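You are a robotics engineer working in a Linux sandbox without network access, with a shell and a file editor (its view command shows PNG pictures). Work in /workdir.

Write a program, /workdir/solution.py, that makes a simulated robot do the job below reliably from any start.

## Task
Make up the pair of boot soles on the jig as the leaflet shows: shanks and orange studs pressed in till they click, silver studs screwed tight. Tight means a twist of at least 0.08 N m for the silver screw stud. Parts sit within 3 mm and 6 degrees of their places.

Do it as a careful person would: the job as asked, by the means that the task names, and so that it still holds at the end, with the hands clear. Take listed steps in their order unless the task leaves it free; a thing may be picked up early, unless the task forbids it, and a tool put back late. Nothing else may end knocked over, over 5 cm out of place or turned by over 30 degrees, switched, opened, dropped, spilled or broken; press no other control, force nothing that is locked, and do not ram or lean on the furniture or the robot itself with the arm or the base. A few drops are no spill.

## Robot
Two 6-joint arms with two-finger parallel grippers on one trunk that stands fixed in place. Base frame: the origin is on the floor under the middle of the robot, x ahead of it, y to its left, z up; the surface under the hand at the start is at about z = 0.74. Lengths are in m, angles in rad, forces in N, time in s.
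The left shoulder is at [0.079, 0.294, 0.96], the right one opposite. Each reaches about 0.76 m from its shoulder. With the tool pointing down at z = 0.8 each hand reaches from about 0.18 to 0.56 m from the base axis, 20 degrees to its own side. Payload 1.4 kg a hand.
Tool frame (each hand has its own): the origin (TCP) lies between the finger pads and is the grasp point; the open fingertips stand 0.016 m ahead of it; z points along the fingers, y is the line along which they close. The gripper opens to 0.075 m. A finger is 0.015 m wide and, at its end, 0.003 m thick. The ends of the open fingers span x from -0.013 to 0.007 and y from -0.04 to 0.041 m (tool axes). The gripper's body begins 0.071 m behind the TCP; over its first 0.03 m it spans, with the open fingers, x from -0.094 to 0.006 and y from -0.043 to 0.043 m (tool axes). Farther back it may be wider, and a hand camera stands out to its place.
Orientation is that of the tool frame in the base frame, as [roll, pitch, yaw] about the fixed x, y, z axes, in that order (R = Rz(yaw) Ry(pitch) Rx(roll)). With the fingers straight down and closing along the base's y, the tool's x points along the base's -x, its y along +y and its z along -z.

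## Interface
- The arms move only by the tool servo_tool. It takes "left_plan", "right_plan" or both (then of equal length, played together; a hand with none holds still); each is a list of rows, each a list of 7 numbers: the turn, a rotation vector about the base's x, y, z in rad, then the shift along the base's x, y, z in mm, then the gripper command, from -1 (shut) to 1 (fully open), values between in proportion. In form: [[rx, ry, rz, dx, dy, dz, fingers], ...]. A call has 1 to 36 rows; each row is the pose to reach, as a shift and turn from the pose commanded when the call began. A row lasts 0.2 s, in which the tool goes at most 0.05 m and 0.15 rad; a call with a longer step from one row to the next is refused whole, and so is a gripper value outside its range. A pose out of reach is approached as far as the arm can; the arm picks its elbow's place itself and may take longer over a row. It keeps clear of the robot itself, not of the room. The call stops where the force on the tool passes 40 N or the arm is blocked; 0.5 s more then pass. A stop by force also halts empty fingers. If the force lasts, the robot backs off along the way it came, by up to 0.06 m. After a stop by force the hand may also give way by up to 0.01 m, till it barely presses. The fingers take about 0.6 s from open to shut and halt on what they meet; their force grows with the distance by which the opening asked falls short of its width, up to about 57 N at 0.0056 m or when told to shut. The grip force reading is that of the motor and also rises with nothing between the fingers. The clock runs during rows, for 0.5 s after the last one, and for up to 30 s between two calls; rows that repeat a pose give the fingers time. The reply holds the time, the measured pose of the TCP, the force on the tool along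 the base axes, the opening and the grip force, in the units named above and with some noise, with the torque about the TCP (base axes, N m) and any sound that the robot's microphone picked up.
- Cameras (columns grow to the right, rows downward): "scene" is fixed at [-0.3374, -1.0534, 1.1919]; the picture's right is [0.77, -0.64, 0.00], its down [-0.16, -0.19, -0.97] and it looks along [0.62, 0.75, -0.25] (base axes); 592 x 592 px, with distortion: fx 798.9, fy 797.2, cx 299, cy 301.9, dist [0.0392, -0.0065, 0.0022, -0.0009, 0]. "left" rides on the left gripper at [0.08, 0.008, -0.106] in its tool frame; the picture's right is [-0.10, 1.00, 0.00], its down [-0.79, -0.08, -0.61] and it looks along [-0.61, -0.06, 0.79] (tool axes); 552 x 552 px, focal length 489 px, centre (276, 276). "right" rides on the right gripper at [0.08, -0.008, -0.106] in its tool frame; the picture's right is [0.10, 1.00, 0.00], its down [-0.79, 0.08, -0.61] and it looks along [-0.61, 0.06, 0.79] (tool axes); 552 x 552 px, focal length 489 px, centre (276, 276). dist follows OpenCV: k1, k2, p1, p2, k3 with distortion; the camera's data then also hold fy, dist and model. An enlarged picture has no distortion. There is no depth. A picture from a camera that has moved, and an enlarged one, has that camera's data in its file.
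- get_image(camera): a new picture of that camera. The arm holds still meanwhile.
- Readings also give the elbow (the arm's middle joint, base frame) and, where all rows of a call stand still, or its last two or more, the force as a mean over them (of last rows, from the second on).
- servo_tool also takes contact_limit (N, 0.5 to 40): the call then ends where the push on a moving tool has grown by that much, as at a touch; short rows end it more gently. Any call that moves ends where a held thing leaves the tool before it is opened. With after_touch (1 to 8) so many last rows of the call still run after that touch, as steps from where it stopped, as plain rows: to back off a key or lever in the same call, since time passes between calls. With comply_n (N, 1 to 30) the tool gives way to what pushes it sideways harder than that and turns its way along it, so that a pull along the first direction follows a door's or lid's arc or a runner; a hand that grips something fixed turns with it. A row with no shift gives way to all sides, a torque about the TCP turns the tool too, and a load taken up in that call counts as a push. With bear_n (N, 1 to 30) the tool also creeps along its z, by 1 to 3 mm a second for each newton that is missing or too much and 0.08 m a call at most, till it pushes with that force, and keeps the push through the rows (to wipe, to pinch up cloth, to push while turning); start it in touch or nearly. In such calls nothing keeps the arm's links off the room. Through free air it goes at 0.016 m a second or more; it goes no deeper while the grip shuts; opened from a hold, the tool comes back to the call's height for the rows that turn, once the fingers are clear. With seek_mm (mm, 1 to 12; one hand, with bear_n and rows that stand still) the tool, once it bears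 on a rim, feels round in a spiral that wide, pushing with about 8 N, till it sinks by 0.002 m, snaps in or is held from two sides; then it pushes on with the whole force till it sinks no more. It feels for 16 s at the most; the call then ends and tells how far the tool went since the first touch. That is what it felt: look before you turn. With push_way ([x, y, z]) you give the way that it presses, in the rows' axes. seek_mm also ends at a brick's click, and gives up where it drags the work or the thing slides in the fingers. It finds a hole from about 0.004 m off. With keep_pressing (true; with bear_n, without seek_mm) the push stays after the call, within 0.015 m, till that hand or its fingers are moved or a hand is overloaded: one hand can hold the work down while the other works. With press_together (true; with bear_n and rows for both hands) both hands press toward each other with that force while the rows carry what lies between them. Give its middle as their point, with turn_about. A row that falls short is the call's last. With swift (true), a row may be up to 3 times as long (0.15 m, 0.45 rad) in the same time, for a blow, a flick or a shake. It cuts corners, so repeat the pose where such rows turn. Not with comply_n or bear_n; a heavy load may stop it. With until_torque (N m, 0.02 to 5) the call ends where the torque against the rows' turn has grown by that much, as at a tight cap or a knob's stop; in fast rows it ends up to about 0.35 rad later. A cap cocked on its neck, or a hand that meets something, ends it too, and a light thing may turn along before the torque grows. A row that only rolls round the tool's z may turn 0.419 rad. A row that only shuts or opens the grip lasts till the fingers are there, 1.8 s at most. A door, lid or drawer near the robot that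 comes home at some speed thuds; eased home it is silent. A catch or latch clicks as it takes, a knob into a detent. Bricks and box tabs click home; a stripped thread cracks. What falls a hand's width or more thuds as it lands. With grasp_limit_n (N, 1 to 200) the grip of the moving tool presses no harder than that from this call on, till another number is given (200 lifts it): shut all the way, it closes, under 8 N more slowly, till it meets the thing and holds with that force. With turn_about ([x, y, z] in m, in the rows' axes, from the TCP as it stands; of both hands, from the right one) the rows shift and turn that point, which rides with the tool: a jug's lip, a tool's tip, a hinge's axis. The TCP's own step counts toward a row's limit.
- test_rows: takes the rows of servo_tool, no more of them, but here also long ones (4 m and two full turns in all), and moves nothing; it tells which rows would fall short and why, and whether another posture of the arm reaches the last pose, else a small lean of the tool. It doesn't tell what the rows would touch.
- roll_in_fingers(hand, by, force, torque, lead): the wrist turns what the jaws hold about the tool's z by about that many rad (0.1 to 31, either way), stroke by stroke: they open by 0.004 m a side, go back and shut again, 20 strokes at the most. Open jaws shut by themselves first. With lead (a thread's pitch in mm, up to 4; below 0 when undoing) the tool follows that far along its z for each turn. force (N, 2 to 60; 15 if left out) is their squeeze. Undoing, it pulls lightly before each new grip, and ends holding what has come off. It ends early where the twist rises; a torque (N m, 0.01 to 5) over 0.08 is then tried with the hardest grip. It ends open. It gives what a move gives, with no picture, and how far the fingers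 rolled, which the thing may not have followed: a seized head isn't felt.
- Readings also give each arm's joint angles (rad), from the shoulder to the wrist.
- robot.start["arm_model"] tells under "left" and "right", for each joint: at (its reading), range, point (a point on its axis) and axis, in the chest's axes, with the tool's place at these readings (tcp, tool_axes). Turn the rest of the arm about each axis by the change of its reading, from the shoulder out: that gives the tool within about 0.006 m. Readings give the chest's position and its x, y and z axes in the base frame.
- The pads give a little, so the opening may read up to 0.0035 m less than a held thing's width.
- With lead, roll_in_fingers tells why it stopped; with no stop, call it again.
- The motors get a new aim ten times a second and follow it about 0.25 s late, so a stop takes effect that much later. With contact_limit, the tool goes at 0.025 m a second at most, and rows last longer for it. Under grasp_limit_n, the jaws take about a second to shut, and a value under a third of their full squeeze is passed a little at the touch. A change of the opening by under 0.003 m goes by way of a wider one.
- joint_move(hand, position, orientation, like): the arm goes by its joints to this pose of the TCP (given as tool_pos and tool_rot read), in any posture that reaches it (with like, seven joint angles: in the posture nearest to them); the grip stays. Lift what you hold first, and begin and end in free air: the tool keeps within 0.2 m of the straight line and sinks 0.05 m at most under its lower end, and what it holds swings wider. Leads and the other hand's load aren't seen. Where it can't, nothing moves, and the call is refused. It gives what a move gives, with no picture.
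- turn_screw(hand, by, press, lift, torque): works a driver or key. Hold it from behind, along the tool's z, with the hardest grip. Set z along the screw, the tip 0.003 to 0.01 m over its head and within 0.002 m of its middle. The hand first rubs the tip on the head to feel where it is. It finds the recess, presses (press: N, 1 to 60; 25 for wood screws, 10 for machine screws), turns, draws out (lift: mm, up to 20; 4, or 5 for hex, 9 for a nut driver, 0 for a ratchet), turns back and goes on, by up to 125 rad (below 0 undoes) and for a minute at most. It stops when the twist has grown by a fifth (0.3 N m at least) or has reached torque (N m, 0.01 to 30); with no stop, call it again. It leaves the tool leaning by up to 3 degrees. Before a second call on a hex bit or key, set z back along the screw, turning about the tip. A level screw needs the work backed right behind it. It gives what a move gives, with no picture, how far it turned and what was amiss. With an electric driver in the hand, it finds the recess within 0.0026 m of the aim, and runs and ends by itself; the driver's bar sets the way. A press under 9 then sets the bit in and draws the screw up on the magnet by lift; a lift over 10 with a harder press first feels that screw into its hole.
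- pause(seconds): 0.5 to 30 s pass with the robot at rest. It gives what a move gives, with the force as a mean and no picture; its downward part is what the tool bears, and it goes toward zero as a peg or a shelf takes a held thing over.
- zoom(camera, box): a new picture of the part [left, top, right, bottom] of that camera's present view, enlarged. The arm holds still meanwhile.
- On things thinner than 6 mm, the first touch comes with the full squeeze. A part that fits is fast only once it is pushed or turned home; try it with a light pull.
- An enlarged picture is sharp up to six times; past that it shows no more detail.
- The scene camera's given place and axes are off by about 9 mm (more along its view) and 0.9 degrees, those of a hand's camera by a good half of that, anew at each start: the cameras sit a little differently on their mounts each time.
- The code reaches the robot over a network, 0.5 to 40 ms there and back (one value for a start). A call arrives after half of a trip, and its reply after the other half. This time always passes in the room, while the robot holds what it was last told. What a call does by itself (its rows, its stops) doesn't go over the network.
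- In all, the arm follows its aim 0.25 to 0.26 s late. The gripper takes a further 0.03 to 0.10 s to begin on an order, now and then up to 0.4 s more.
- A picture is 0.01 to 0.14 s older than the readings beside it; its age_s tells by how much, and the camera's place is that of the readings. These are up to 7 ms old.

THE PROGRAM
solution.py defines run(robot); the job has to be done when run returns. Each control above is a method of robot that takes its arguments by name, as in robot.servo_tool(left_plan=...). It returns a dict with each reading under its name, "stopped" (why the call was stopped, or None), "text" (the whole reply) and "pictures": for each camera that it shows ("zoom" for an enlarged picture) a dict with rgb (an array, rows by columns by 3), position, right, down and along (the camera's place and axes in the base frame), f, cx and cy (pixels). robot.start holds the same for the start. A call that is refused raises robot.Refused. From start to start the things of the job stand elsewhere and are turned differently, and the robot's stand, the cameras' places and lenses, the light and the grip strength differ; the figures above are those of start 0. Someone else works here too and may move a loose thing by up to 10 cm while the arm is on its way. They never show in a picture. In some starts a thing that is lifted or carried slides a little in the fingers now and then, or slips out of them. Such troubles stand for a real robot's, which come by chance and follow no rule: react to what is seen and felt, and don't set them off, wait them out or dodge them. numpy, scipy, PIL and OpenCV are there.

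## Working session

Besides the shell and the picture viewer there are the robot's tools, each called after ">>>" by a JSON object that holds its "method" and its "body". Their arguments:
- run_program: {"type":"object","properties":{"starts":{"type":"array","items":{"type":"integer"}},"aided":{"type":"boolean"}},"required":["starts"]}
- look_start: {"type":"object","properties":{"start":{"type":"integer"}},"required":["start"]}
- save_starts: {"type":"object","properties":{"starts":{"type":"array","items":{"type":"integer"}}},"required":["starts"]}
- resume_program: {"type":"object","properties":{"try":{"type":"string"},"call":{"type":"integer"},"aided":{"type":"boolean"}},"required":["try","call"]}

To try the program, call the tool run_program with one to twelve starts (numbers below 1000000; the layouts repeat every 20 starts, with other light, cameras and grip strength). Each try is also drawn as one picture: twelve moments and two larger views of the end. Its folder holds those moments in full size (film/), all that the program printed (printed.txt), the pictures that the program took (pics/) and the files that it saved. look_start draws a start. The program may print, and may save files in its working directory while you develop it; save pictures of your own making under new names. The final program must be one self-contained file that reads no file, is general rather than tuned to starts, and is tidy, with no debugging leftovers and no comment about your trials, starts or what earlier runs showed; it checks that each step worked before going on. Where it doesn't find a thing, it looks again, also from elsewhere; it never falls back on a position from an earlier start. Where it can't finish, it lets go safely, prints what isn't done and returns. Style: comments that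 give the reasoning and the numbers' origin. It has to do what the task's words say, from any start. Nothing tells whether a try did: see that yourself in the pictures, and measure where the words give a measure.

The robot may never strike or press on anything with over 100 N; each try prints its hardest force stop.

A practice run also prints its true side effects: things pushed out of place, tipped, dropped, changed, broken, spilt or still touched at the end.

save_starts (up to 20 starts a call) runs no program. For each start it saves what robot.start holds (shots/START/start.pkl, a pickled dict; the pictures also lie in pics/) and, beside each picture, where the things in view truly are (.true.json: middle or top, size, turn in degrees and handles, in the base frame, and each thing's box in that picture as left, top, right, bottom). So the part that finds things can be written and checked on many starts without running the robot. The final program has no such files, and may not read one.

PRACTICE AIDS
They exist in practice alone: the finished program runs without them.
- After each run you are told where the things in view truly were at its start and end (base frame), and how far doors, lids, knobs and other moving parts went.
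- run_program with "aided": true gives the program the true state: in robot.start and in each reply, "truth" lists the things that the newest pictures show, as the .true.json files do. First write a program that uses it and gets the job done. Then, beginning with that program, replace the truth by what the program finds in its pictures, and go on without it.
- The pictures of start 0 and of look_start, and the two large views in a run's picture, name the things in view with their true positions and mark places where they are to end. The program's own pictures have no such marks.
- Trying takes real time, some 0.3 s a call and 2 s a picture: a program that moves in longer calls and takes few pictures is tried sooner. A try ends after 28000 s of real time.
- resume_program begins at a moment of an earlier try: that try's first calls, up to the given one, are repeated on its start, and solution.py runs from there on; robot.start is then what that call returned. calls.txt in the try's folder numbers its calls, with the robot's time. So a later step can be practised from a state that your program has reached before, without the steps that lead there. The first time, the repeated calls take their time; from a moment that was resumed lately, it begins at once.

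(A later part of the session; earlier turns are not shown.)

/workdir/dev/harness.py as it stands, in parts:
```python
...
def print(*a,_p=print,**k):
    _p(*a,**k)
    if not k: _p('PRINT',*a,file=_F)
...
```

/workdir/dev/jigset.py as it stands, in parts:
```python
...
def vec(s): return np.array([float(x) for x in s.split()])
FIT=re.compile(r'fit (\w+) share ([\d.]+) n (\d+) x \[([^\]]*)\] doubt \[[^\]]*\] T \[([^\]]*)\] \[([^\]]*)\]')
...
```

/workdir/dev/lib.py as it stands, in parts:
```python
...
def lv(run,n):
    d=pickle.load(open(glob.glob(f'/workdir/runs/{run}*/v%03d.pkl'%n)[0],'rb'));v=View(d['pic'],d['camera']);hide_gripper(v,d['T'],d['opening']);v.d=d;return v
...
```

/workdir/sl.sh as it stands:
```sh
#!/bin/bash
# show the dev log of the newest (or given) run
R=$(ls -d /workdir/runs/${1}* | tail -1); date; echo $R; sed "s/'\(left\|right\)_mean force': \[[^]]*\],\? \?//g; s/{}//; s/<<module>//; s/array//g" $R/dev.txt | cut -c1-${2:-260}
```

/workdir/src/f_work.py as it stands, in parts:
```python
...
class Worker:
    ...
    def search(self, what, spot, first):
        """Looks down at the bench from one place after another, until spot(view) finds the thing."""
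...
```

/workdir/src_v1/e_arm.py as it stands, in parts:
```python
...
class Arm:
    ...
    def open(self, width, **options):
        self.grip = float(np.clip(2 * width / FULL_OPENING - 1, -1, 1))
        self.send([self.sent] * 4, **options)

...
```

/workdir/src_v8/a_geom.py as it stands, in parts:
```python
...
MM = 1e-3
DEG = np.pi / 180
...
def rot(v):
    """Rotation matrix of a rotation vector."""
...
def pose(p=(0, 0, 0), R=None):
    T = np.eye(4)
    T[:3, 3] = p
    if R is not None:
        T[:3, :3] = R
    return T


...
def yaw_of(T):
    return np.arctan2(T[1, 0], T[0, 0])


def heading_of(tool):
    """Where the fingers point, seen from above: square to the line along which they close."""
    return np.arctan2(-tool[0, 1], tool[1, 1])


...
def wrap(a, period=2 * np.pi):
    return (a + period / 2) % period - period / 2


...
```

>>> {"method": "run_program", "body": {"starts": [72,66,60,62,63,65,71,73]}}

```text
start 72: the program ran to its end; ended at 215 s after 120 calls; force stops 0; side effects: none; picture: runs/033_start72/film.png
truly, at the start (base frame, m): left boot sole middle [0.565, 0.347, 0.757], turned -91.0 degrees; right boot sole middle [0.55, -0.436, 0.757], turned -92.0 degrees; yellow clamp bar middle [0.659, -0.326, 0.758], turned -94.0 degrees; black shank middle [0.608, 0.22, 0.754], turned 1.0 degrees; orange stud middle [0.513, 0.193, 0.756], turned -89.0 degrees; orange stud middle [0.512, 0.243, 0.756], turned -89.0 degrees; orange stud middle [0.558, 0.194, 0.756], turned -89.0 degrees; orange stud middle [0.557, 0.244, 0.756], turned -89.0 degrees; silver screw stud middle [0.468, 0.193, 0.757], turned -89.0 degrees; silver screw stud middle [0.467, 0.242, 0.757], turned -89.0 degrees; black shank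 middle [0.6, -0.311, 0.754], turned -4.0 degrees; orange stud middle [0.507, -0.279, 0.756], turned -94.0 degrees; orange stud middle [0.503, -0.329, 0.756], turned -94.0 degrees; orange stud middle [0.552, -0.283, 0.756], turned -94.0 degrees; orange stud middle [0.548, -0.333, 0.756], turned -94.0 degrees; silver screw stud middle [0.462, -0.276, 0.757], turned -94.0 degrees
truly, at the end (base frame, m): left boot sole middle [0.567, 0.069, 0.756], turned -90.0 degrees; right boot sole middle [0.567, -0.039, 0.756], turned -90.0 degrees; yellow clamp bar middle [0.511, 0.015, 0.766], turned -91.0 degrees; black shank middle [0.608, 0.22, 0.754], turned 1.0 degrees; orange stud middle [0.513, 0.193, 0.756], turned -89.0 degrees; orange stud middle [0.512, 0.243, 0.756], turned -89.0 degrees; orange stud middle [0.558, 0.194, 0.756], turned -89.0 degrees; orange stud middle [0.557, 0.244, 0.756], turned -89.0 degrees; silver screw stud middle [0.468, 0.193, 0.757], turned -89.0 degrees; silver screw stud middle [0.467, 0.242, 0.757], turned -89.0 degrees; black shank middle [0.6, -0.311, 0.754], turned -4.0 degrees; orange stud middle [0.507, -0.279, 0.756], turned -94.0 degrees; orange stud middle [0.503, -0.329, 0.756], turned -94.0 degrees; orange stud middle [0.552, -0.283, 0.756], turned -94.0 degrees; orange stud middle [0.548, -0.333, 0.756], turned -94.0 degrees; silver screw stud middle [0.462, -0.276, 0.757], turned -94.0 degrees
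Trying again: the clamp bar lay askew.
Trying again: the clamp bar is no longer where it was seen.

start 66: the program ran to its end; ended at 327 s after 193 calls; force stops 0; side effects: sole right is still touched; picture: runs/033_start66/film.png
truly, at the start (base frame, m): left boot sole middle [0.567, 0.343, 0.757], turned -92.0 degrees; right boot sole middle [0.557, -0.437, 0.757], turned -86.0 degrees; yellow clamp bar middle [0.653, -0.317, 0.758], turned -88.0 degrees; black shank middle [0.607, 0.215, 0.754], turned 0.0 degrees; orange stud middle [0.512, 0.19, 0.756], turned -90.0 degrees; orange stud middle [0.512, 0.24, 0.756], turned -90.0 degrees; orange stud middle [0.557, 0.19, 0.756], turned -90.0 degrees; orange stud middle [0.557, 0.24, 0.756], turned -90.0 degrees; silver screw stud middle [0.467, 0.19, 0.757], turned -90.0 degrees; silver screw stud middle [0.467, 0.24, 0.757], turned -90.0 degrees; black shank middle [0.593, -0.308, 0.754], turned 2.0 degrees; orange stud middle [0.497, -0.286, 0.756], turned -88.0 degrees; orange stud middle [0.499, -0.336, 0.756], turned -88.0 degrees; orange stud middle [0.542, -0.285, 0.756], turned -88.0 degrees; orange stud middle [0.544, -0.335, 0.756], turned -88.0 degrees; silver screw stud middle [0.452, -0.287, 0.757], turned -88.0 degrees
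truly, at the end (base frame, m): left boot sole middle [0.567, 0.068, 0.756], turned -90.0 degrees; right boot sole middle [0.567, -0.039, 0.756], turned -90.0 degrees; yellow clamp bar middle [0.511, 0.014, 0.766], turned 90.0 degrees; orange stud middle [0.512, 0.19, 0.756], turned -90.0 degrees; orange stud middle [0.512, 0.24, 0.756], turned -90.0 degrees; orange stud middle [0.557, 0.19, 0.756], turned -90.0 degrees; orange stud middle [0.557, 0.24, 0.756], turned -90.0 degrees; silver screw stud middle [0.467, 0.19, 0.757], turned -90.0 degrees; silver screw stud middle [0.467, 0.24, 0.757], turned -90.0 degrees; black shank middle [0.593, -0.308, 0.754], turned 2.0 degrees; orange stud middle [0.497, -0.286, 0.756], turned -88.0 degrees; orange stud middle [0.499, -0.336, 0.756], turned -88.0 degrees; orange stud middle [0.542, -0.285, 0.756], turned -88.0 degrees; orange stud middle [0.544, -0.335, 0.756], turned -88.0 degrees; silver screw stud middle [0.452, -0.287, 0.757], turned -88.0 degrees; silver screw stud middle [0.454, -0.337, 0.757], turned -88.0 degrees
Trying again: the right arm was stopped: stopped in row 16 (right hand): the held thing left the tool; the commanded pose is now the measured one.
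Trying again: the clamp bar lay askew.
Trying again: the right arm was stopped: stopped in row 30 (right hand): the held thing left the tool; the commanded pose is now the measured one.
Trying again: the right arm was stopped: stopped in row 11 (right hand): the held thing left the tool; the commanded pose is now the measured one.
Trying again: the clamp bar sticks on its pins.
Trying again: the clamp bar sticks on its pins.

start 60: the program ran to its end; ended at 246 s after 140 calls; force stops 0; side effects: none; picture: runs/033_start60/film.png
truly, at the start (base frame, m): left boot sole middle [0.575, 0.362, 0.757], turned -92.0 degrees; right boot sole middle [0.552, -0.437, 0.757], turned -84.0 degrees; yellow clamp bar middle [0.645, -0.313, 0.758], turned -86.0 degrees; black shank middle [0.616, 0.234, 0.754], turned 0.0 degrees; orange stud middle [0.521, 0.209, 0.756], turned -90.0 degrees; orange stud middle [0.52, 0.259, 0.756], turned -90.0 degrees; orange stud middle [0.566, 0.209, 0.756], turned -90.0 degrees; orange stud middle [0.565, 0.259, 0.756], turned -90.0 degrees; silver screw stud middle [0.476, 0.208, 0.757], turned -90.0 degrees; silver screw stud middle [0.475, 0.258, 0.757], turned -90.0 degrees; black shank middle [0.584, -0.306, 0.754], turned 4.0 degrees; orange stud middle [0.488, -0.288, 0.756], turned -86.0 degrees; orange stud middle [0.491, -0.337, 0.756], turned -86.0 degrees; orange stud middle [0.533, -0.285, 0.756], turned -86.0 degrees; orange stud middle [0.536, -0.335, 0.756], turned -86.0 degrees; silver screw stud middle [0.443, -0.29, 0.757], turned -86.0 degrees
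truly, at the end (base frame, m): left boot sole middle [0.567, 0.069, 0.756], turned -90.0 degrees; right boot sole middle [0.567, -0.039, 0.756], turned -90.0 degrees; yellow clamp bar middle [0.511, 0.015, 0.766], turned 89.0 degrees; black shank middle [0.616, 0.234, 0.754], turned 0.0 degrees; orange stud middle [0.521, 0.209, 0.756], turned -90.0 degrees; orange stud middle [0.52, 0.259, 0.756], turned -90.0 degrees; orange stud middle [0.566, 0.209, 0.756], turned -90.0 degrees; orange stud middle [0.565, 0.259, 0.756], turned -90.0 degrees; silver screw stud middle [0.476, 0.208, 0.757], turned -90.0 degrees; silver screw stud middle [0.475, 0.258, 0.757], turned -90.0 degrees; orange stud middle [0.533, -0.285, 0.756], turned -86.0 degrees; sole jig middle [0.567, 0.015, 0.758], turned -90.0 degrees; left sole board middle [0.575, 0.304, 0.746], turned -90.0 degrees; right sole board middle [0.549, -0.379, 0.746], turned -86.0 degrees; sole leaflet middle [0.824, 0.293, 0.873], turned -90.0 degrees
Trying again: the clamp bar lay askew.

start 62: the program ran to its end; ended at 471 s after 265 calls; force stops 0; side effects: none; picture: runs/033_start62/film.png
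truly, at the start (base frame, m): left boot sole middle [0.557, 0.375, 0.757], turned -85.0 degrees; right boot sole middle [0.561, -0.442, 0.757], turned -87.0 degrees; yellow clamp bar middle [0.658, -0.322, 0.758], turned -89.0 degrees; black shank middle [0.612, 0.253, 0.754], turned 7.0 degrees; orange stud middle [0.521, 0.216, 0.756], turned -83.0 degrees; orange stud middle [0.515, 0.266, 0.756], turned -83.0 degrees; orange stud middle [0.566, 0.222, 0.756], turned -83.0 degrees; orange stud middle [0.56, 0.271, 0.756], turned -83.0 degrees; silver screw stud middle [0.476, 0.211, 0.757], turned -83.0 degrees; silver screw stud middle [0.47, 0.26, 0.757], turned -83.0 degrees; black shank middle [0.598, -0.313, 0.754], turned 1.0 degrees; orange stud middle [0.502, -0.291, 0.756], turned -89.0 degrees; orange stud middle [0.504, -0.341, 0.756], turned -89.0 degrees; orange stud middle [0.547, -0.29, 0.756], turned -89.0 degrees; orange stud middle [0.549, -0.34, 0.756], turned -89.0 degrees; silver screw stud middle [0.457, -0.292, 0.757], turned -89.0 degrees
truly, at the end (base frame, m): left boot sole middle [0.567, 0.068, 0.756], turned -90.0 degrees; right boot sole middle [0.567, -0.039, 0.756], turned -90.0 degrees; yellow clamp bar middle [0.57, -0.124, 0.756], turned 26.0 degrees; black shank middle [0.612, 0.253, 0.754], turned 7.0 degrees; orange stud middle [0.521, 0.216, 0.756], turned -83.0 degrees; orange stud middle [0.515, 0.266, 0.756], turned -83.0 degrees; orange stud middle [0.566, 0.222, 0.756], turned -83.0 degrees; orange stud middle [0.56, 0.271, 0.756], turned -83.0 degrees; silver screw stud middle [0.476, 0.211, 0.757], turned -83.0 degrees; silver screw stud middle [0.47, 0.26, 0.757], turned -83.0 degrees; black shank middle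 [0.598, -0.313, 0.754], turned 1.0 degrees; orange stud middle [0.502, -0.291, 0.756], turned -89.0 degrees; orange stud middle [0.504, -0.341, 0.756], turned -89.0 degrees; orange stud middle [0.547, -0.29, 0.756], turned -89.0 degrees; orange stud middle [0.549, -0.34, 0.756], turned -89.0 degrees; silver screw stud middle [0.457, -0.292, 0.757], turned -89.0 degrees
Trying again: the clamp bar lay askew.
Trying again: the right arm was stopped: stopped in row 30 (right hand): the held thing left the tool; the commanded pose is now the measured one.
Trying again: the clamp bar is no longer where it was seen.
Trying again: the clamp bar is no longer where it was seen.
Trying again: the clamp bar is no longer where it was seen.
Trying again: the clamp bar is no longer where it was seen.
Trying again: the clamp bar is no longer where it was seen.
Stopped, because the clamp bar is no longer where it was seen. Not done or not finished: the clamp bar, right shank, left shank, left orange studs, right orange studs, right silver studs, left silver studs

start 63: the program ran to its end; ended at 233 s after 138 calls; force stops 0; side effects: none; picture: runs/033_start63/film.png
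truly, at the start (base frame, m): left boot sole middle [0.581, 0.353, 0.757], turned -97.0 degrees; right boot sole middle [0.567, -0.428, 0.757], turned -88.0 degrees; yellow clamp bar middle [0.667, -0.31, 0.758], turned -90.0 degrees; black shank middle [0.61, 0.222, 0.754], turned -5.0 degrees; orange stud middle [0.513, 0.205, 0.756], turned -95.0 degrees; orange stud middle [0.517, 0.255, 0.756], turned -95.0 degrees; orange stud middle [0.558, 0.201, 0.756], turned -95.0 degrees; orange stud middle [0.562, 0.251, 0.756], turned -95.0 degrees; silver screw stud middle [0.468, 0.209, 0.757], turned -95.0 degrees; silver screw stud middle [0.472, 0.258, 0.757], turned -95.0 degrees; black shank middle [0.607, -0.3, 0.754], turned 0.0 degrees; orange stud middle [0.512, -0.275, 0.756], turned -90.0 degrees; orange stud middle [0.512, -0.325, 0.756], turned -90.0 degrees; orange stud middle [0.557, -0.275, 0.756], turned -90.0 degrees; orange stud middle [0.557, -0.325, 0.756], turned -90.0 degrees; silver screw stud middle [0.467, -0.275, 0.757], turned -90.0 degrees
truly, at the end (base frame, m): left boot sole middle [0.567, 0.068, 0.756], turned -90.0 degrees; right boot sole middle [0.566, -0.039, 0.756], turned -90.0 degrees; yellow clamp bar middle [0.674, -0.23, 0.745], turned -2.0 degrees; black shank middle [0.61, 0.222, 0.754], turned -5.0 degrees; orange stud middle [0.513, 0.205, 0.756], turned -95.0 degrees; orange stud middle [0.517, 0.255, 0.756], turned -95.0 degrees; orange stud middle [0.558, 0.201, 0.756], turned -95.0 degrees; orange stud middle [0.562, 0.251, 0.756], turned -95.0 degrees; silver screw stud middle [0.468, 0.209, 0.757], turned -95.0 degrees; silver screw stud middle [0.472, 0.258, 0.757], turned -95.0 degrees; black shank middle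 [0.607, -0.3, 0.754], turned 0.0 degrees; orange stud middle [0.512, -0.275, 0.756], turned -90.0 degrees; orange stud middle [0.512, -0.325, 0.756], turned -90.0 degrees; orange stud middle [0.557, -0.275, 0.756], turned -90.0 degrees; orange stud middle [0.557, -0.325, 0.756], turned -90.0 degrees; silver screw stud middle [0.467, -0.275, 0.757], turned -90.0 degrees
Trying again: the clamp bar lay askew.
Trying again: the right arm was stopped: stopped in row 18 (right hand): the held thing left the tool; the commanded pose is now the measured one.
Trying again: the clamp bar is no longer where it was seen.
Trying again: the clamp bar is no longer where it was seen.
Trying again: the clamp bar is no longer where it was seen.
Trying again: the clamp bar is no longer where it was seen.
Trying again: the clamp bar is no longer where it was seen.
Stopped, because the clamp bar is no longer where it was seen. Not done or not finished: the clamp bar, right shank, left shank, left orange studs, right orange studs, right silver studs, left silver studs

start 65: the program ran to its end; ended at 204 s after 113 calls; force stops 0; side effects: none; picture: runs/033_start65/film.png
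truly, at the start (base frame, m): left boot sole middle [0.567, 0.343, 0.757], turned -92.0 degrees; right boot sole middle [0.555, -0.433, 0.757], turned -86.0 degrees; yellow clamp bar middle [0.651, -0.313, 0.758], turned -88.0 degrees; black shank middle [0.607, 0.215, 0.754], turned 0.0 degrees; orange stud middle [0.512, 0.19, 0.756], turned -90.0 degrees; orange stud middle [0.512, 0.24, 0.756], turned -90.0 degrees; orange stud middle [0.557, 0.19, 0.756], turned -90.0 degrees; orange stud middle [0.557, 0.24, 0.756], turned -90.0 degrees; silver screw stud middle [0.467, 0.19, 0.757], turned -90.0 degrees; silver screw stud middle [0.467, 0.24, 0.757], turned -90.0 degrees; black shank middle [0.591, -0.304, 0.754], turned 2.0 degrees; orange stud middle [0.495, -0.282, 0.756], turned -88.0 degrees; orange stud middle [0.497, -0.332, 0.756], turned -88.0 degrees; orange stud middle [0.54, -0.281, 0.756], turned -88.0 degrees; orange stud middle [0.542, -0.331, 0.756], turned -88.0 degrees; silver screw stud middle [0.45, -0.284, 0.757], turned -88.0 degrees
truly, at the end (base frame, m): left boot sole middle [0.567, 0.069, 0.756], turned -90.0 degrees; right boot sole middle [0.567, -0.038, 0.756], turned -90.0 degrees; yellow clamp bar middle [0.51, 0.015, 0.766], turned 90.0 degrees; black shank middle [0.607, 0.215, 0.754], turned 0.0 degrees; orange stud middle [0.512, 0.19, 0.756], turned -90.0 degrees; orange stud middle [0.512, 0.24, 0.756], turned -90.0 degrees; orange stud middle [0.557, 0.24, 0.756], turned -90.0 degrees; silver screw stud middle [0.467, 0.19, 0.757], turned -90.0 degrees; silver screw stud middle [0.467, 0.24, 0.757], turned -90.0 degrees; black shank middle [0.591, -0.304, 0.754], turned 2.0 degrees; orange stud middle [0.495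, -0.282, 0.756], turned -88.0 degrees; orange stud middle [0.497, -0.332, 0.756], turned -88.0 degrees; orange stud middle [0.54, -0.281, 0.756], turned -88.0 degrees; orange stud middle [0.542, -0.331, 0.756], turned -88.0 degrees; silver screw stud middle [0.45, -0.284, 0.757], turned -88.0 degrees; silver screw stud middle [0.452, -0.334, 0.757], turned -88.0 degrees

start 71: the program ran to its end; ended at 357 s after 194 calls; force stops 0; side effects: none; picture: runs/033_start71/film.png
truly, at the start (base frame, m): left boot sole middle [0.572, 0.345, 0.757], turned -89.0 degrees; right boot sole middle [0.567, -0.428, 0.757], turned -88.0 degrees; yellow clamp bar middle [0.667, -0.31, 0.758], turned -90.0 degrees; black shank middle [0.619, 0.22, 0.754], turned 3.0 degrees; orange stud middle [0.526, 0.189, 0.756], turned -87.0 degrees; orange stud middle [0.523, 0.239, 0.756], turned -87.0 degrees; orange stud middle [0.571, 0.192, 0.756], turned -87.0 degrees; orange stud middle [0.568, 0.242, 0.756], turned -87.0 degrees; silver screw stud middle [0.481, 0.187, 0.757], turned -87.0 degrees; silver screw stud middle [0.478, 0.237, 0.757], turned -87.0 degrees; black shank middle [0.607, -0.3, 0.754], turned 0.0 degrees; orange stud middle [0.512, -0.325, 0.756], turned -90.0 degrees; orange stud middle [0.557, -0.275, 0.756], turned -90.0 degrees; orange stud middle [0.557, -0.325, 0.756], turned -90.0 degrees; silver screw stud middle [0.467, -0.275, 0.757], turned -90.0 degrees; silver screw stud middle [0.467, -0.325, 0.757], turned -90.0 degrees
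truly, at the end (base frame, m): left boot sole middle [0.567, 0.068, 0.756], turned -90.0 degrees; right boot sole middle [0.567, -0.039, 0.756], turned -90.0 degrees; yellow clamp bar middle [0.599, -0.126, 0.757], turned 37.0 degrees; black shank middle [0.619, 0.22, 0.754], turned 3.0 degrees; orange stud middle [0.526, 0.189, 0.756], turned -87.0 degrees; orange stud middle [0.523, 0.239, 0.756], turned -87.0 degrees; orange stud middle [0.571, 0.192, 0.756], turned -87.0 degrees; orange stud middle [0.568, 0.242, 0.756], turned -87.0 degrees; silver screw stud middle [0.481, 0.187, 0.757], turned -87.0 degrees; silver screw stud middle [0.478, 0.237, 0.757], turned -87.0 degrees; black shank middle [0.607, -0.3, 0.754], turned 0.0 degrees; orange stud middle [0.512, -0.275, 0.756], turned -90.0 degrees; orange stud middle [0.512, -0.325, 0.756], turned -90.0 degrees; orange stud middle [0.557, -0.275, 0.756], turned -90.0 degrees; orange stud middle [0.557, -0.325, 0.756], turned -90.0 degrees; silver screw stud middle [0.467, -0.275, 0.757], turned -90.0 degrees
Trying again: the clamp bar lay askew.
Trying again: the right arm was stopped: stopped in row 26 (right hand): the held thing left the tool; the commanded pose is now the measured one.
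Trying again: the clamp bar is no longer where it was seen.
Trying again: the fingers closed to 9 mm on the clamp bar.
Trying again: the clamp bar is no longer where it was seen.
Trying again: the clamp bar is no longer where it was seen.
Trying again: the clamp bar is no longer where it was seen.
Stopped, because the clamp bar is no longer where it was seen. Not done or not finished: the clamp bar, right shank, left shank, left orange studs, right orange studs, right silver studs, left silver studs

start 73: the program ran to its end; ended at 222 s after 123 calls; force stops 0; side effects: none; picture: runs/033_start73/film.png
truly, at the start (base frame, m): left boot sole middle [0.567, 0.358, 0.757], turned -88.0 degrees; right boot sole middle [0.547, -0.44, 0.757], turned -94.0 degrees; yellow clamp bar middle [0.658, -0.333, 0.758], turned -96.0 degrees; black shank middle [0.616, 0.233, 0.754], turned 4.0 degrees; orange stud middle [0.523, 0.202, 0.756], turned -86.0 degrees; orange stud middle [0.519, 0.252, 0.756], turned -86.0 degrees; orange stud middle [0.568, 0.205, 0.756], turned -86.0 degrees; orange stud middle [0.564, 0.255, 0.756], turned -86.0 degrees; silver screw stud middle [0.478, 0.199, 0.757], turned -86.0 degrees; silver screw stud middle [0.475, 0.249, 0.757], turned -86.0 degrees; black shank middle [0.6, -0.317, 0.754], turned -6.0 degrees; orange stud middle [0.507, -0.283, 0.756], turned -96.0 degrees; orange stud middle [0.503, -0.333, 0.756], turned -96.0 degrees; orange stud middle [0.552, -0.287, 0.756], turned -96.0 degrees; orange stud middle [0.547, -0.337, 0.756], turned -96.0 degrees; silver screw stud middle [0.463, -0.278, 0.757], turned -96.0 degrees
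truly, at the end (base frame, m): left boot sole middle [0.567, 0.068, 0.756], turned -90.0 degrees; right boot sole middle [0.567, -0.039, 0.756], turned -90.0 degrees; yellow clamp bar middle [0.511, 0.014, 0.766], turned -90.0 degrees; black shank middle [0.616, 0.233, 0.754], turned 4.0 degrees; orange stud middle [0.523, 0.202, 0.756], turned -86.0 degrees; orange stud middle [0.519, 0.252, 0.756], turned -86.0 degrees; orange stud middle [0.568, 0.205, 0.756], turned -86.0 degrees; orange stud middle [0.564, 0.255, 0.756], turned -86.0 degrees; silver screw stud middle [0.478, 0.199, 0.757], turned -86.0 degrees; silver screw stud middle [0.475, 0.249, 0.757], turned -86.0 degrees; black shank middle [0.6, -0.317, 0.754], turned -6.0 degrees; orange stud middle [0.507, -0.283, 0.756], turned -96.0 degrees; orange stud middle [0.503, -0.332, 0.756], turned -96.0 degrees; orange stud middle [0.552, -0.287, 0.756], turned -96.0 degrees; orange stud middle [0.547, -0.337, 0.756], turned -96.0 degrees; silver screw stud middle [0.463, -0.278, 0.757], turned -96.0 degrees
Trying again: the clamp bar lay askew.
```

```bash
cd /workdir && for s in 72 66 60 62 63 65 71 73; do echo == $s; ./sl.sh 033_start$s 200 | grep -E "PLAN clamp|left the tool|PRINT|MISS clamp" | grep -v TEXT | cut -c1-150 | head -8; done; ./sl.sh 033_start63 230 | awk '/===== 3/{f=1} f' | grep -v "fits_on.* n [0-9][0-9] \|LAND\|PRESS" | sed -n 22,75p
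```

```text
== 72
   PLAN clamp bar turn 0 shift 40 [43.0 -42.0 -0.0]
PRINT Trying again: the clamp bar lay askew.
   PLAN clamp bar turn 0 shift 40 [39.0 -3.0 -0.0]
PRINT Trying again: the clamp bar is no longer where it was seen.
   PLAN clamp bar turn 0 shift 40 [43.0 -3.0 -0.0]
   MISS clamp bar [[-5.3, -5.5, 14.6], [-5.1, -5.6, 14.2]] lean [-0.2 0.0 -0.1] held [-20.7 0.9 46.6] tilt 42.8
   MISS clamp bar [[0.1, 0.2, 9.3], [0.1, 0.2, 7.6]] lean [-0.9 -0.0 0.0] held [-19.6 0.7 44.9] tilt 42.2
   MISS clamp bar [[0.3, 0.7, 0.6], [0.7, 0.4, 0.2]] lean [-0.2 -0.1 -0.3] held [-19.8 0.5 44.8] tilt 42.7
== 66
#37 t=79.8  right go<enter<once  (23, ([8.5, 391.9, 38.8])) -> [554.2 -105.1 827.4] F [5.6, 1.1, -0.1] M [0.15, 0.09, -0.01] w 0.0 31.0 stopped in row
PRINT Trying again: the right arm was stopped: stopped in row 16 (right hand): the held thing left the tool; the commanded pose is now the measured on
   PLAN clamp bar turn 180 shift 40 [39.0 42.0 0.0]
PRINT Trying again: the clamp bar lay askew.
   PLAN clamp bar turn 180 shift 40 [43.0 24.0 0.0]
#117 t=220.1  right go<enter<once  (36, ([-151.9, 226.1, 47.3])) -> [540.8 -93.7 824.1] F [0.4, -0.3, -0.6] M [0.07, 0.01, 0.05] w 0.0 40.4 stopped in
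PRINT Trying again: the right arm was stopped: stopped in row 30 (right hand): the held thing left the tool; the commanded pose is now the measured on
   PLAN clamp bar turn 0 shift 40 [27.0 -0.0 -0.0]
== 60
   PLAN clamp bar turn 180 shift 40 [33.0 36.0 0.0]
PRINT Trying again: the clamp bar lay askew.
   PLAN clamp bar turn 180 shift 40 [39.0 12.0 0.0]
   MISS clamp bar [[-7.6, -6.9, 12.7], [-7.2, -7.3, 10.9]] lean [-1.0 0.8 -0.3] held [-29.4 0.3 51.6] tilt 37.5
   MISS clamp bar [[1.1, 0.8, 15.9], [1.5, 0.5, 15.9]] lean [-0.0 -0.1 -0.3] held [-23.3 0.1 43.2] tilt 39.2
   MISS clamp bar [[2.8, 1.0, 15.9], [2.6, 1.2, 16.3]] lean [0.2 -0.3 0.1] held [-23.3 0.2 43.2] tilt 39.5
   MISS clamp bar [[4.3, 0.9, 16.0], [4.6, 0.7, 15.9]] lean [-0.0 -0.4 -0.2] held [-23.2 0.2 43.3] tilt 39.3
   MISS clamp bar [[-2.5, -3.4, 9.0], [-2.4, -3.5, 7.5]] lean [-0.8 0.3 -0.0] held [-23.2 0.2 43.3] tilt 38.6
== 62
   PLAN clamp bar turn 180 shift 20 [41.0 36.0 0.0]
PRINT Trying again: the clamp bar lay askew.
   PLAN clamp bar turn 180 shift 20 [41.0 27.0 0.0]
PRINT Trying again: the right arm was stopped: stopped in row 30 (right hand): the held thing left the tool; the commanded pose is now the measured on
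   PLAN clamp bar turn 0 shift 20 [25.0 -0.0 -0.0]
PRINT Trying again: the clamp bar is no longer where it was seen.
   PLAN clamp bar turn 0 shift 20 [25.0 -0.0 -0.0]
PRINT Trying again: the clamp bar is no longer where it was seen.
== 63
   PLAN clamp bar turn 180 shift 40 [43.0 48.0 0.0]
PRINT Trying again: the clamp bar lay askew.
   PLAN clamp bar turn 180 shift 40 [43.0 27.0 0.0]
#93 t=173.7  right go<enter<once  (36, ([-158.3, 225.1, 41.7])) -> [613.9 -182.7 817.6] F [-1.5, 0.2, 0.9] M [0.0, 0.03, 0.0] w 0.0 40.2 stopped in ro
PRINT Trying again: the right arm was stopped: stopped in row 18 (right hand): the held thing left the tool; the commanded pose is now the measured on
   PLAN clamp bar turn 0 shift 40 [27.0 0.0 0.0]
PRINT Trying again: the clamp bar is no longer where it was seen.
   PLAN clamp bar turn 0 shift 40 [27.0 0.0 0.0]
== 65
   PLAN clamp bar turn 180 shift 40 [39.0 30.0 0.0]
   MISS clamp bar [[-3.2, -5.1, 14.9], [-3.5, -4.9, 14.3]] lean [-0.3 -0.2 0.2] held [-30.1 -0.2 52.1] tilt 40.0
   MISS clamp bar [[1.9, 3.1, 14.4], [1.5, 3.3, 14.6]] lean [0.1 0.4 0.2] held [-29.1 -0.1 50.4] tilt 40.3
   MISS clamp bar [[0.3, 0.9, 9.7], [-0.1, 1.1, 8.5]] lean [-0.7 -0.4 0.2] held [-29.1 0.0 50.3] tilt 39.5
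   MISS clamp bar [[0.5, 1.3, 0.5], [0.4, 1.4, 0.1]] lean [-0.3 -0.8 0.1] held [-29.3 -0.1 50.2] tilt 39.7
== 71
   PLAN clamp bar turn 180 shift 40 [43.0 51.0 0.0]
PRINT Trying again: the clamp bar lay askew.
   PLAN clamp bar turn 180 shift 40 [43.0 24.0 0.0]
PRINT Trying again: the right arm was stopped: stopped in row 26 (right hand): the held thing left the tool; the commanded pose is now the measured on
   PLAN clamp bar turn 0 shift 40 [29.0 -0.0 -0.0]
PRINT Trying again: the clamp bar is no longer where it was seen.
   PLAN clamp bar turn 0 shift 40 [29.0 -0.0 -0.0]
PRINT Trying again: the fingers closed to 9 mm on the clamp bar.
== 73
   PLAN clamp bar turn 0 shift 40 [41.0 -39.0 -0.0]
PRINT Trying again: the clamp bar lay askew.
   PLAN clamp bar turn 0 shift 40 [41.0 -27.0 -0.0]
   MISS clamp bar [[-6.5, -3.3, 14.0], [-6.6, -3.3, 14.0]] lean [-0.0 -0.1 0.0] held [-24.4 -0.5 54.9] tilt 42.0
   MISS clamp bar [[0.8, 1.4, 9.4], [0.5, 1.5, 8.2]] lean [-0.6 -0.2 0.2] held [-22.9 -0.3 52.7] tilt 41.6
   MISS clamp bar [[0.7, 1.5, 0.4], [0.5, 1.6, -0.1]] lean [-0.3 -0.1 0.1] held [-23.0 -0.3 52.6] tilt 41.7
   fit find share 1.00 n 200 x [-0.4 -1.8 -1.3 -4.0 0.8 -0.8 -1.0 0.6] doubt [0.6 2.0 1.8 2.3 1.2 1.3] T [689.3 -303.4 751.1] [-3.4 -3.3 109.0]
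   fit fits_on share 0.85 n 107 x [-1.3 0.8 0.0 0.0 -0.0 -5.0 -0.1 0.1 0.1 0.2] doubt [0.2 0.1 0.5 0.1 0.1 1.5] T [470.8 -321.6 752.5] [0.0 -0.0 1.0]
   PLAN clamp bar turn 180 shift 40 [43.0 27.0 0.0]
#85 t=161.8  right go<take<once  (17, ([201.8, 31.2, -107.3])) -> [658.7 -272.3 794.1] F [-2.0, -0.9, 1.5] M [0.0, 0.04, 0.02] w 0.0509 0.0   5.6s
#86 pic 33 right ['see_loose', 'take'] 1.6s
   fit see_loose share 0.94 n 239 x [1.5 2.0 -0.8 0.0 -0.3 -0.1 -0.3 0.2] doubt [0.6 0.4 0.3 0.3 0.1 0.2] T [689.8 -304.4 751.7] [-0.1 -0.3 -70.2]
#87 t=164.2  right land<take<once  (9, ([9.0, 7.1, -23.2])) -> [668.9 -265.2 771.8] F [-1.6, -0.2, 1.1] M [0.02, 0.03, 0.04] w 0.0509 0.0   2.6s
#88 pic 34 right ['see_loose', 'take'] 0.9s
   fit see_loose share 0.71 n 121 x [1.4 0.9 -0.2 0.1 -0.1 0.0 0.2 -0.1] doubt [0.8 0.7 0.4 0.3 0.2 0.4] T [691.2 -305.4 751.5] [-0.2 -0.4 -70.2]
#89 t=165.4  right press<take<once  (3, ([-6.8, 1.1, -12.5])) -> [667.0 -265.0 767.8] F [-2.8, -0.3, 2.0] M [0.04, -0.02, 0.02] w 0.0509 0.0   3.4s
#90 pic 35 right ['see_loose', 'take'] 1.1s
   fit see_loose share 0.65 n 111 x [-1.6 -1.7 -0.2 -0.0 -0.3 -0.5 -0.3 -0.0] doubt [0.6 0.4 0.2 0.3 0.2 0.4] T [689.0 -304.5 751.9] [-0.4 -0.7 -70.7]
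#91 t=168.0  right land<settle<take  (10, ([6.2, -0.4, 10.3])) -> [667.0 -264.8 770.3] F [-1.5, -0.7, 1.1] M [0.05, 0.03, 0.04] w 0.0509 0.1   4.7s
#92 t=169.5  right jaws<take<once  (3, ([0.0, 0.0, 0.0])) -> [669.6 -265.2 773.0] F [1.3, 0.3, 2.0] M [0.03, 0.01, 0.02] w 0.0172 51.8   3.2s
#93 t=173.7  right go<enter<once  (36, ([-158.3, 225.1, 41.7])) -> [613.9 -182.7 817.6] F [-1.5, 0.2, 0.9] M [0.0, 0.03, 0.0] w 0.0 40.2 stopped in row 18 (right hand): the held thing left the tool; the commanded pose is now the m
   TEXT ['stopped in row 18 (right hand): the held thing left the tool; the commanded pose is now the measured one']
PRINT Trying again: the right arm was stopped: stopped in row 18 (right hand): the held thing left the tool; the commanded pose is now the measured one.
#94 t=175.0  right go<search<locate  (4, ([0.1, -0.2, 22.0])) -> [613.5 -183.1 835.3] F [-8.9, -2.4, -1.1] M [0.02, -0.06, 0.0] w 0.0 40.0   2.2s
#95 t=179.2  right go<search<locate  (14, ([-156.7, -119.9, 60.0])) -> [456.9 -304.5 902.3] F [-0.7, -1.1, 0.9] M [-0.02, 0.01, 0.0] w 0.0748 0.0   4.0s
#96 pic 36 right ['search', 'locate'] 1.3s
   fit fits_on share 0.81 n 135 x [-0.2 -1.1 -0.1 0.0 0.0 -2.4 -0.8 0.5] doubt [0.5 0.2 0.5 0.1 0.1 0.2] T [678.3 -225.6 739.4] [0.0 0.0 -2.4]
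   fit find share 0.84 n 139 x [6.6 2.6 -6.0 3.8 -1.2 -0.4 -0.5 0.5] doubt [4.5 1.5 4.1 2.1 0.9 0.3] T [685.0 -223.3 733.4] [3.8 -1.2 -2.8]
   fit fits_on share 0.83 n 106 x [-0.9 0.8 0.1 0.0 0.0 -10.5 -0.0 0.1 0.1 0.2] doubt [0.2 0.1 0.5 0.1 0.1 1.4] T [470.6 -321.8 752.6] [0.0 0.0 1.5]
   fit fits_on share 0.82 n 102 x [-0.2 1.2 0.1 0.0 -0.0 6.7 -0.0 0.2 0.1 0.2] doubt [0.1 0.2 0.5 0.1 0.1 1.5] T [470.6 -321.8 752.6] [0.0 -0.0 58.7]
   PLAN clamp bar turn 0 shift 40 [27.0 0.0 0.0]
#97 t=183.1  right go<take<once  (13, ([165.9, 69.1, -119.8])) -> [622.0 -234.5 781.3] F [-3.1, -0.7, 1.2] M [0.02, -0.04, 0.01] w 0.0362 0.1   3.2s
#98 pic 37 right ['see_loose', 'take'] 1.6s
   fit see_loose share 0.86 n 217 x [1.7 0.9 -1.1 0.2 -0.4 0.2 -1.4 0.1] doubt [0.6 0.1 0.4 0.3 0.2 0.1] T [680.1 -224.8 738.4] [0.2 -0.4 -2.2]
#99 t=185.5  right land<take<once  (9, ([8.6, 9.0, -23.2])) -> [635.4 -224.6 768.5] F [-2.0, -1.3, 1.6] M [0.02, 0.06, 0.0] w 0.0362 0.1   3.4s
#100 pic 38 right ['see_loose', 'take'] 0.9s
   fit see_loose share 0.85 n 226 x [0.7 -0.1 -0.7 -0.0 -0.2 -0.0 -0.7 0.0] doubt [0.5 0.1 0.3 0.3 0.1 0.0] T [680.8 -224.9 737.7] [0.2 -0.6 -2.2]
#101 t=186.7  right press<take<once  (3, ([-7.9, -1.5, -10.9])) -> [635.6 -224.3 767.6] F [-0.3, 0.0, 5.7] M [-0.06, 0.07, 0.0] w 0.0362 0.0   2.5s
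#102 pic 39 right ['see_loose', 'take'] 1.0s
   fit see_loose share 0.21 n 55 x [-4.8 -2.3 -0.0 -0.1 -0.0 -1.8 -0.5 0.0] doubt [0.5 0.1 0.2 0.3 0.3 0.2] T [675.9 -227.0 751.4] [0.1 -0.6 -3.9]
   fit fits_on share 0.79 n 210 x [2.1 -1.3 -1.2 0.0 -0.0 -2.1 -1.1 0.2] doubt [0.4 0.0 0.3 0.1 0.1 0.0] T [678.6 -224.8 738.3] [0.0 -0.0 -2.1]
   fit find share 0.85 n 225 x [2.5 0.2 -1.5 -0.2 -0.6 -0.1 -0.6 -0.0] doubt [0.6 0.1 0.4 0.7 0.1 0.1] T [681.1 -224.8 736.8] [-0.2 -0.7 -2.2]
PRINT Trying again: the clamp bar is no longer where it was seen.
   PLAN clamp bar turn 0 shift 40 [27.0 0.0 0.0]
#103 t=189.1  right go<take<once  (7, ([11.8, 1.7, 44.0])) -> [636.7 -226.4 786.4] F [10.8, 1.8, -1.6] M [-0.06, 0.1, -0.01] w 0.0362 0.0   4.5s
#104 t=191.7  right go<take<once  (10, ([-12.1, -8.7, -10.9])) -> [622.9 -235.1 781.3] F [-7.7, -1.3, 0.8] M [-0.01, 0.06, -0.01] w 0.0362 0.1   2.6s
#105 pic 40 right ['see_loose', 'take'] 1.2s
   fit see_loose share 0.92 n 234 x [1.3 -0.1 -1.0 0.2 -0.4 -0.1 -1.4 0.1] doubt [0.6 0.1 0.4 0.3 0.2 0.1] T [679.9 -225.0 738.5] [0.2 -0.4 -2.2]
#106 t=194.1  right land<take<once  (9, ([7.6, 9.4, -23.2])) -> [633.1 -225.8 768.2] F [-3.1, -1.2, 3.4] M [-0.03, 0.07, 0.01] w 0.0362 0.2   3.7s
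#107 pic 41 right ['see_loose', 'take'] 1.3s
   fit see_loose share 0.85 n 221 x [1.0 0.4 -0.7 0.0 -0.2 0.0 -0.8 0.0] doubt [0.5 0.1 0.3 0.3 0.1 0.1] T [681.0 -224.6 737.8] [0.2 -0.7 -2.1]
#108 t=195.3  right press<take<once  (3, ([-7.7, -0.4, -10.7])) -> [633.3 -225.9 767.7] F [-3.2, -0.8, 5.0] M [-0.13, 0.03, -0.02] w 0.0362 0.2   2.9s
#109 pic 42 right ['see_loose', 'take'] 0.9s
   fit see_loose share 0.18 n 48 x [-4.9 -3.2 -0.0 -0.0 -0.0 -2.0 -0.4 0.0] doubt [0.5 0.1 0.2 0.3 0.3 0.2] T [676.0 -227.6 751.5] [0.2 -0.7 -4.1]
   fit fits_on share 0.69 n 180 x [2.1 -1.7 -1.0 0.0 0.1 -2.2 0.1 0.4] doubt [0.4 0.1 0.3 0.1 0.1 0.1] T [678.8 -225.5 738.5] [0.0 0.1 -2.2]
   fit find share 0.82 n 213 x [2.5 0.7 -1.6 0.6 -0.8 -0.0 -0.6 -0.0] doubt [0.7 0.1 0.4 0.6 0.2 0.1] T [681.3 -224.9 736.9] [0.6 -0.7 -2.2]
PRINT Trying again: the clamp bar is no longer where it was seen.
   PLAN clamp bar turn 0 shift 40 [27.0 0.0 0.0]
#110 t=197.7  right go<take<once  (7, ([9.9, -2.0, 44.8])) -> [632.6 -225.2 786.5] F [9.2, 1.3, -1.8] M [0.1, 0.08, -0.02] w 0.0362 0.0   3.5s
#111 t=199.6  right go<take<once  (7, ([-7.2, -7.0, -12.9])) -> [625.3 -234.6 779.5] F [-1.9, -0.5, 0.9] M [-0.01, 0.05, 0.0] w 0.0362 0.2   1.6s
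```

```bash
cd /workdir && cat > /tmp/t10.py <<'E'
exec(open('/workdir/dev/jigset.py').read())
P=re.compile(r'-> \[([^\]]*)\].* w ([\d.]+) ([\d.]+)')
for d in sorted(glob.glob('/workdir/runs/03[0-3]*')):
    run=os.path.basename(d);k=0
    if not os.path.exists(d+'/dev.txt'): continue
    L=[l for l in open(d+'/dev.txt').read().split('\n')]
    last=None;n=None
    for i,l in enumerate(L):
        if l.startswith('====='): k=int(l.split()[1])
        m=re.match(r"#\d+ pic (\d+)",l)
        if m: n=int(m[1])
        f=FIT.search(l)
        if f and f[1]=='see_loose': T=pose(vec(f[5])*MM,rot(vec(f[6])*DEG))
        m=P.search(l)
        if not m: continue
        if k==3 and 'jaws<take' in l and 15<float(m[2])*1e3<20 and os.path.exists(d+'/v%03d.pkl'%n):
            v=lv(run,n);sk=wrap(heading_of(v.d['T'])-yaw_of(T),np.pi)/DEG
            nx=[x for x in L[i+1:i+8] if 'fit measure' in x or 'left the tool' in x]
            print(run,'skew %4.0f'%sk,'moved',vec(m[1])-last,'w',m[2],m[3],(nx[0][14:70] if 'fit' in nx[0] else 'DROP') if nx else '')
        last=vec(m[1])
E
python3 /tmp/t10.py
```

```text
Traceback (most recent call last):
  File "/tmp/t10.py", line 17, in <module>
    v=lv(run,n);sk=wrap(heading_of(v.d['T'])-yaw_of(T),np.pi)/DEG
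                                                    ^
NameError: name 'T' is not defined
```

```bash
cd /workdir && grep -h "fit " runs/030_start55/dev.txt | awk '{print $2}' | sort | uniq -c; sed -i "s/f\[1\]=='see_loose'/f[1] in('see_loose','see')/" /tmp/t10.py && python3 /tmp/t10.py
```

```text
      6 <genexpr>
     23 find
    145 measure
     52 see
     99 see_jig
      2 sight
      4 sight_jig
      2 survey
030_start49 skew   30 moved [ 1.4 -1.2  1.3] w 0.0174 53.3  share 0.48 n 107 x [0.2 -0.1 0.7 0.1 -1.1 -0.2 0.0 0.0]
030_start50 skew   30 moved [ 0.  -0.1  0.2] w 0.0171 59.0  share 0.32 n 66 x [-0.2 0.3 0.4 -0.4 -0.6 0.2 0.4 0.0] 
030_start51 skew   30 moved [ 2.2 -0.3  2.6] w 0.0172 57.9  share 0.45 n 91 x [0.3 -0.1 0.9 0.4 -0.8 0.0 0.2 -0.1] 
030_start52 skew   -3 moved [ 0.3 -0.2  0.3] w 0.0171 56.0  share 0.74 n 168 x [1.9 0.7 0.0 1.0 -0.6 -0.5 0.0 -0.2]
030_start53 skew  -21 moved [ 0.5 -0.3  1.1] w 0.0173 54.0  share 0.64 n 130 x [3.4 0.1 -0.1 1.0 -0.2 -1.0 -0.1 -0.
030_start55 skew  -15 moved [0.9 0.3 0.1] w 0.0174 54.2  share 0.71 n 146 x [3.7 0.2 0.2 0.3 -0.3 -0.3 0.1 -0.1]
030_start56 skew   29 moved [ 1.1  0.  -1.9] w 0.0173 51.1  share 0.29 n 65 x [0.9 0.1 -0.1 1.1 -0.4 -0.0 0.3 0.0] 
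030_start57 skew   27 moved [ 0.8 -0.4  1.6] w 0.0174 57.7  share 0.38 n 77 x [0.5 0.0 0.5 -0.0 -1.0 0.2 -0.1 -0.1]
030_start58 skew   24 moved [ 0.9  0.4 -1.9] w 0.0172 51.1  share 0.32 n 69 x [1.2 -0.3 0.6 0.9 -0.4 -0.1 0.0 -0.0]
030_start59 skew   27 moved [1.3 0.1 0.8] w 0.0169 53.2  share 0.48 n 102 x [0.9 -0.0 -0.3 0.5 -0.4 0.6 -0.0 -0.
030_start61 skew   24 moved [-0.2 -0.2 -0.3] w 0.017 56.8  share 0.44 n 81 x [0.9 0.1 0.4 0.3 -1.1 0.2 -0.0 -0.1] 
030_start68 skew   24 moved [1.  0.1 0.5] w 0.0174 56.1  share 0.35 n 77 x [0.5 -0.0 -0.3 0.4 -0.9 -0.0 0.0 0.0]
031_start40 skew   17 moved [0. 0. 0.] w 0.0171 57.8  share 0.39 n 91 x [1.0 0.2 0.0 1.8 -0.2 0.7 0.3 0.1] do
031_start41 skew   -0 moved [ 0.5 -0.4  0.1] w 0.0171 56.5 DROP
031_start42 skew   27 moved [ 3.5  0.  -0.3] w 0.0172 51.6 DROP
031_start42 skew    1 moved [ 1.6  0.9 -0.3] w 0.0172 50.9 DROP
031_start42 skew   -0 moved [0.5 0.4 0.3] w 0.0173 50.3  share 0.88 n 195 x [2.0 -0.0 -1.8 0.6 -1.2 -0.5 -0.8 -0
031_start43 skew   27 moved [1.1 0.3 1.4] w 0.0173 51.6  share 0.44 n 86 x [0.3 -0.0 0.8 -0.1 -0.6 0.5 0.2 -0.1]
031_start44 skew   24 moved [1.7 0.8 0.9] w 0.017 52.5 DROP
031_start44 skew    0 moved [1.6 0.3 0.8] w 0.0174 52.3  share 0.93 n 163 x [0.4 0.2 -0.1 2.1 0.1 0.5 -0.9 -0.2]
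031_start45 skew   30 moved [0.5 0.2 0.4] w 0.0172 59.8  share 0.86 n 190 x [1.8 -0.0 0.2 -0.1 -0.0 0.0 0.1 0.1]
031_start46 skew   21 moved [2.3 0.1 1.7] w 0.0171 57.9 DROP
032_start60 skew   30 moved [2.4 0.7 1.1] w 0.0171 57.7  share 0.41 n 86 x [0.1 0.1 -0.1 0.2 -0.5 0.5 -0.3 0.0] 
032_start62 skew   18 moved [0.2 0.1 0.4] w 0.0173 50.8  share 0.49 n 101 x [2.5 0.2 0.9 0.8 -0.3 0.5 -0.2 -0.0]
032_start63 skew   27 moved [ 0.8 -0.8  1.3] w 0.017 51.6  share 0.32 n 73 x [0.2 -0.1 0.4 1.0 -0.7 0.2 0.1 -0.1] 
032_start64 skew   24 moved [-0.5 -0.9 -0.4] w 0.0171 51.9  share 0.60 n 113 x [2.4 0.1 -0.9 0.8 0.3 0.4 -0.6 -0.1]
032_start65 skew   30 moved [1.  0.5 0.3] w 0.0175 59.9  share 0.34 n 76 x [0.0 0.1 0.5 -0.1 -0.2 0.3 0.0 0.0] d
032_start66 skew   -0 moved [ 1.3 -0.1  0.2] w 0.0172 58.1  share 0.85 n 185 x [1.5 0.1 0.1 -0.4 -0.4 -0.4 0.5 0.1]
032_start67 skew   29 moved [2.5 0.  2.5] w 0.0168 57.7  share 0.53 n 122 x [0.7 -0.2 0.6 0.1 -1.1 0.4 -0.3 0.2]
032_start69 skew   27 moved [ 2.5 -0.3  2. ] w 0.0173 53.3  share 0.54 n 105 x [0.4 0.1 0.7 0.7 -0.9 0.5 -0.3 0.0] 
032_start70 skew   29 moved [2.  0.5 2.7] w 0.0171 57.7  share 0.50 n 114 x [1.6 0.3 0.6 1.3 -1.1 -0.3 -0.6 0.2]
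032_start71 skew   27 moved [ 2.1 -0.2  1.9] w 0.017 58.0  share 0.38 n 73 x [0.2 -0.0 1.5 0.2 1.0 0.5 -0.6 -0.3] 
032_start73 skew  -27 moved [1.9 0.  1.8] w 0.0171 53.6  share 0.33 n 69 x [0.7 -0.6 0.8 -0.4 -1.1 -0.3 0.1 -0.1
033_start60 skew   12 moved [-0.7 -0.6  0.2] w 0.0172 56.8  share 0.35 n 46 x [0.3 -0.2 0.8 0.3 -1.8 0.2 -0.1 0.0] 
033_start62 skew   27 moved [ 1.5 -1.5  1.5] w 0.0172 50.9 DROP
033_start63 skew   28 moved [ 2.6 -0.4  2.7] w 0.0172 51.8 DROP
033_start65 skew   30 moved [ 0.7 -0.3  1. ] w 0.0171 60.7  share 0.27 n 40 x [0.4 -0.6 1.3 0.3 -0.1 -1.1 -0.5 -0.2
033_start66 skew   25 moved [3.8 1.2 2.8] w 0.0171 58.5 DROP
033_start66 skew   -1 moved [0.5 0.4 0.1] w 0.0173 58.5 DROP
033_start66 skew   -0 moved [ 0.8  0.  -0.7] w 0.0174 57.3  share 0.83 n 123 x [0.2 1.4 1.8 2.1 -1.8 0.4 0.2 -0.9] 
033_start71 skew   24 moved [2.2 0.2 3.2] w 0.0169 58.1 DROP
033_start72 skew   -3 moved [-0.1  0.   0. ] w 0.0172 56.1  share 0.74 n 103 x [1.5 0.8 0.1 0.2 -0.3 0.9 -0.7 -0.2]
033_start73 skew  -28 moved [ 2.4 -1.1  2.3] w 0.0173 53.8  share 0.43 n 66 x [-0.1 -0.7 -0.1 0.3 -0.5 -1.5 0.1 -0.
```

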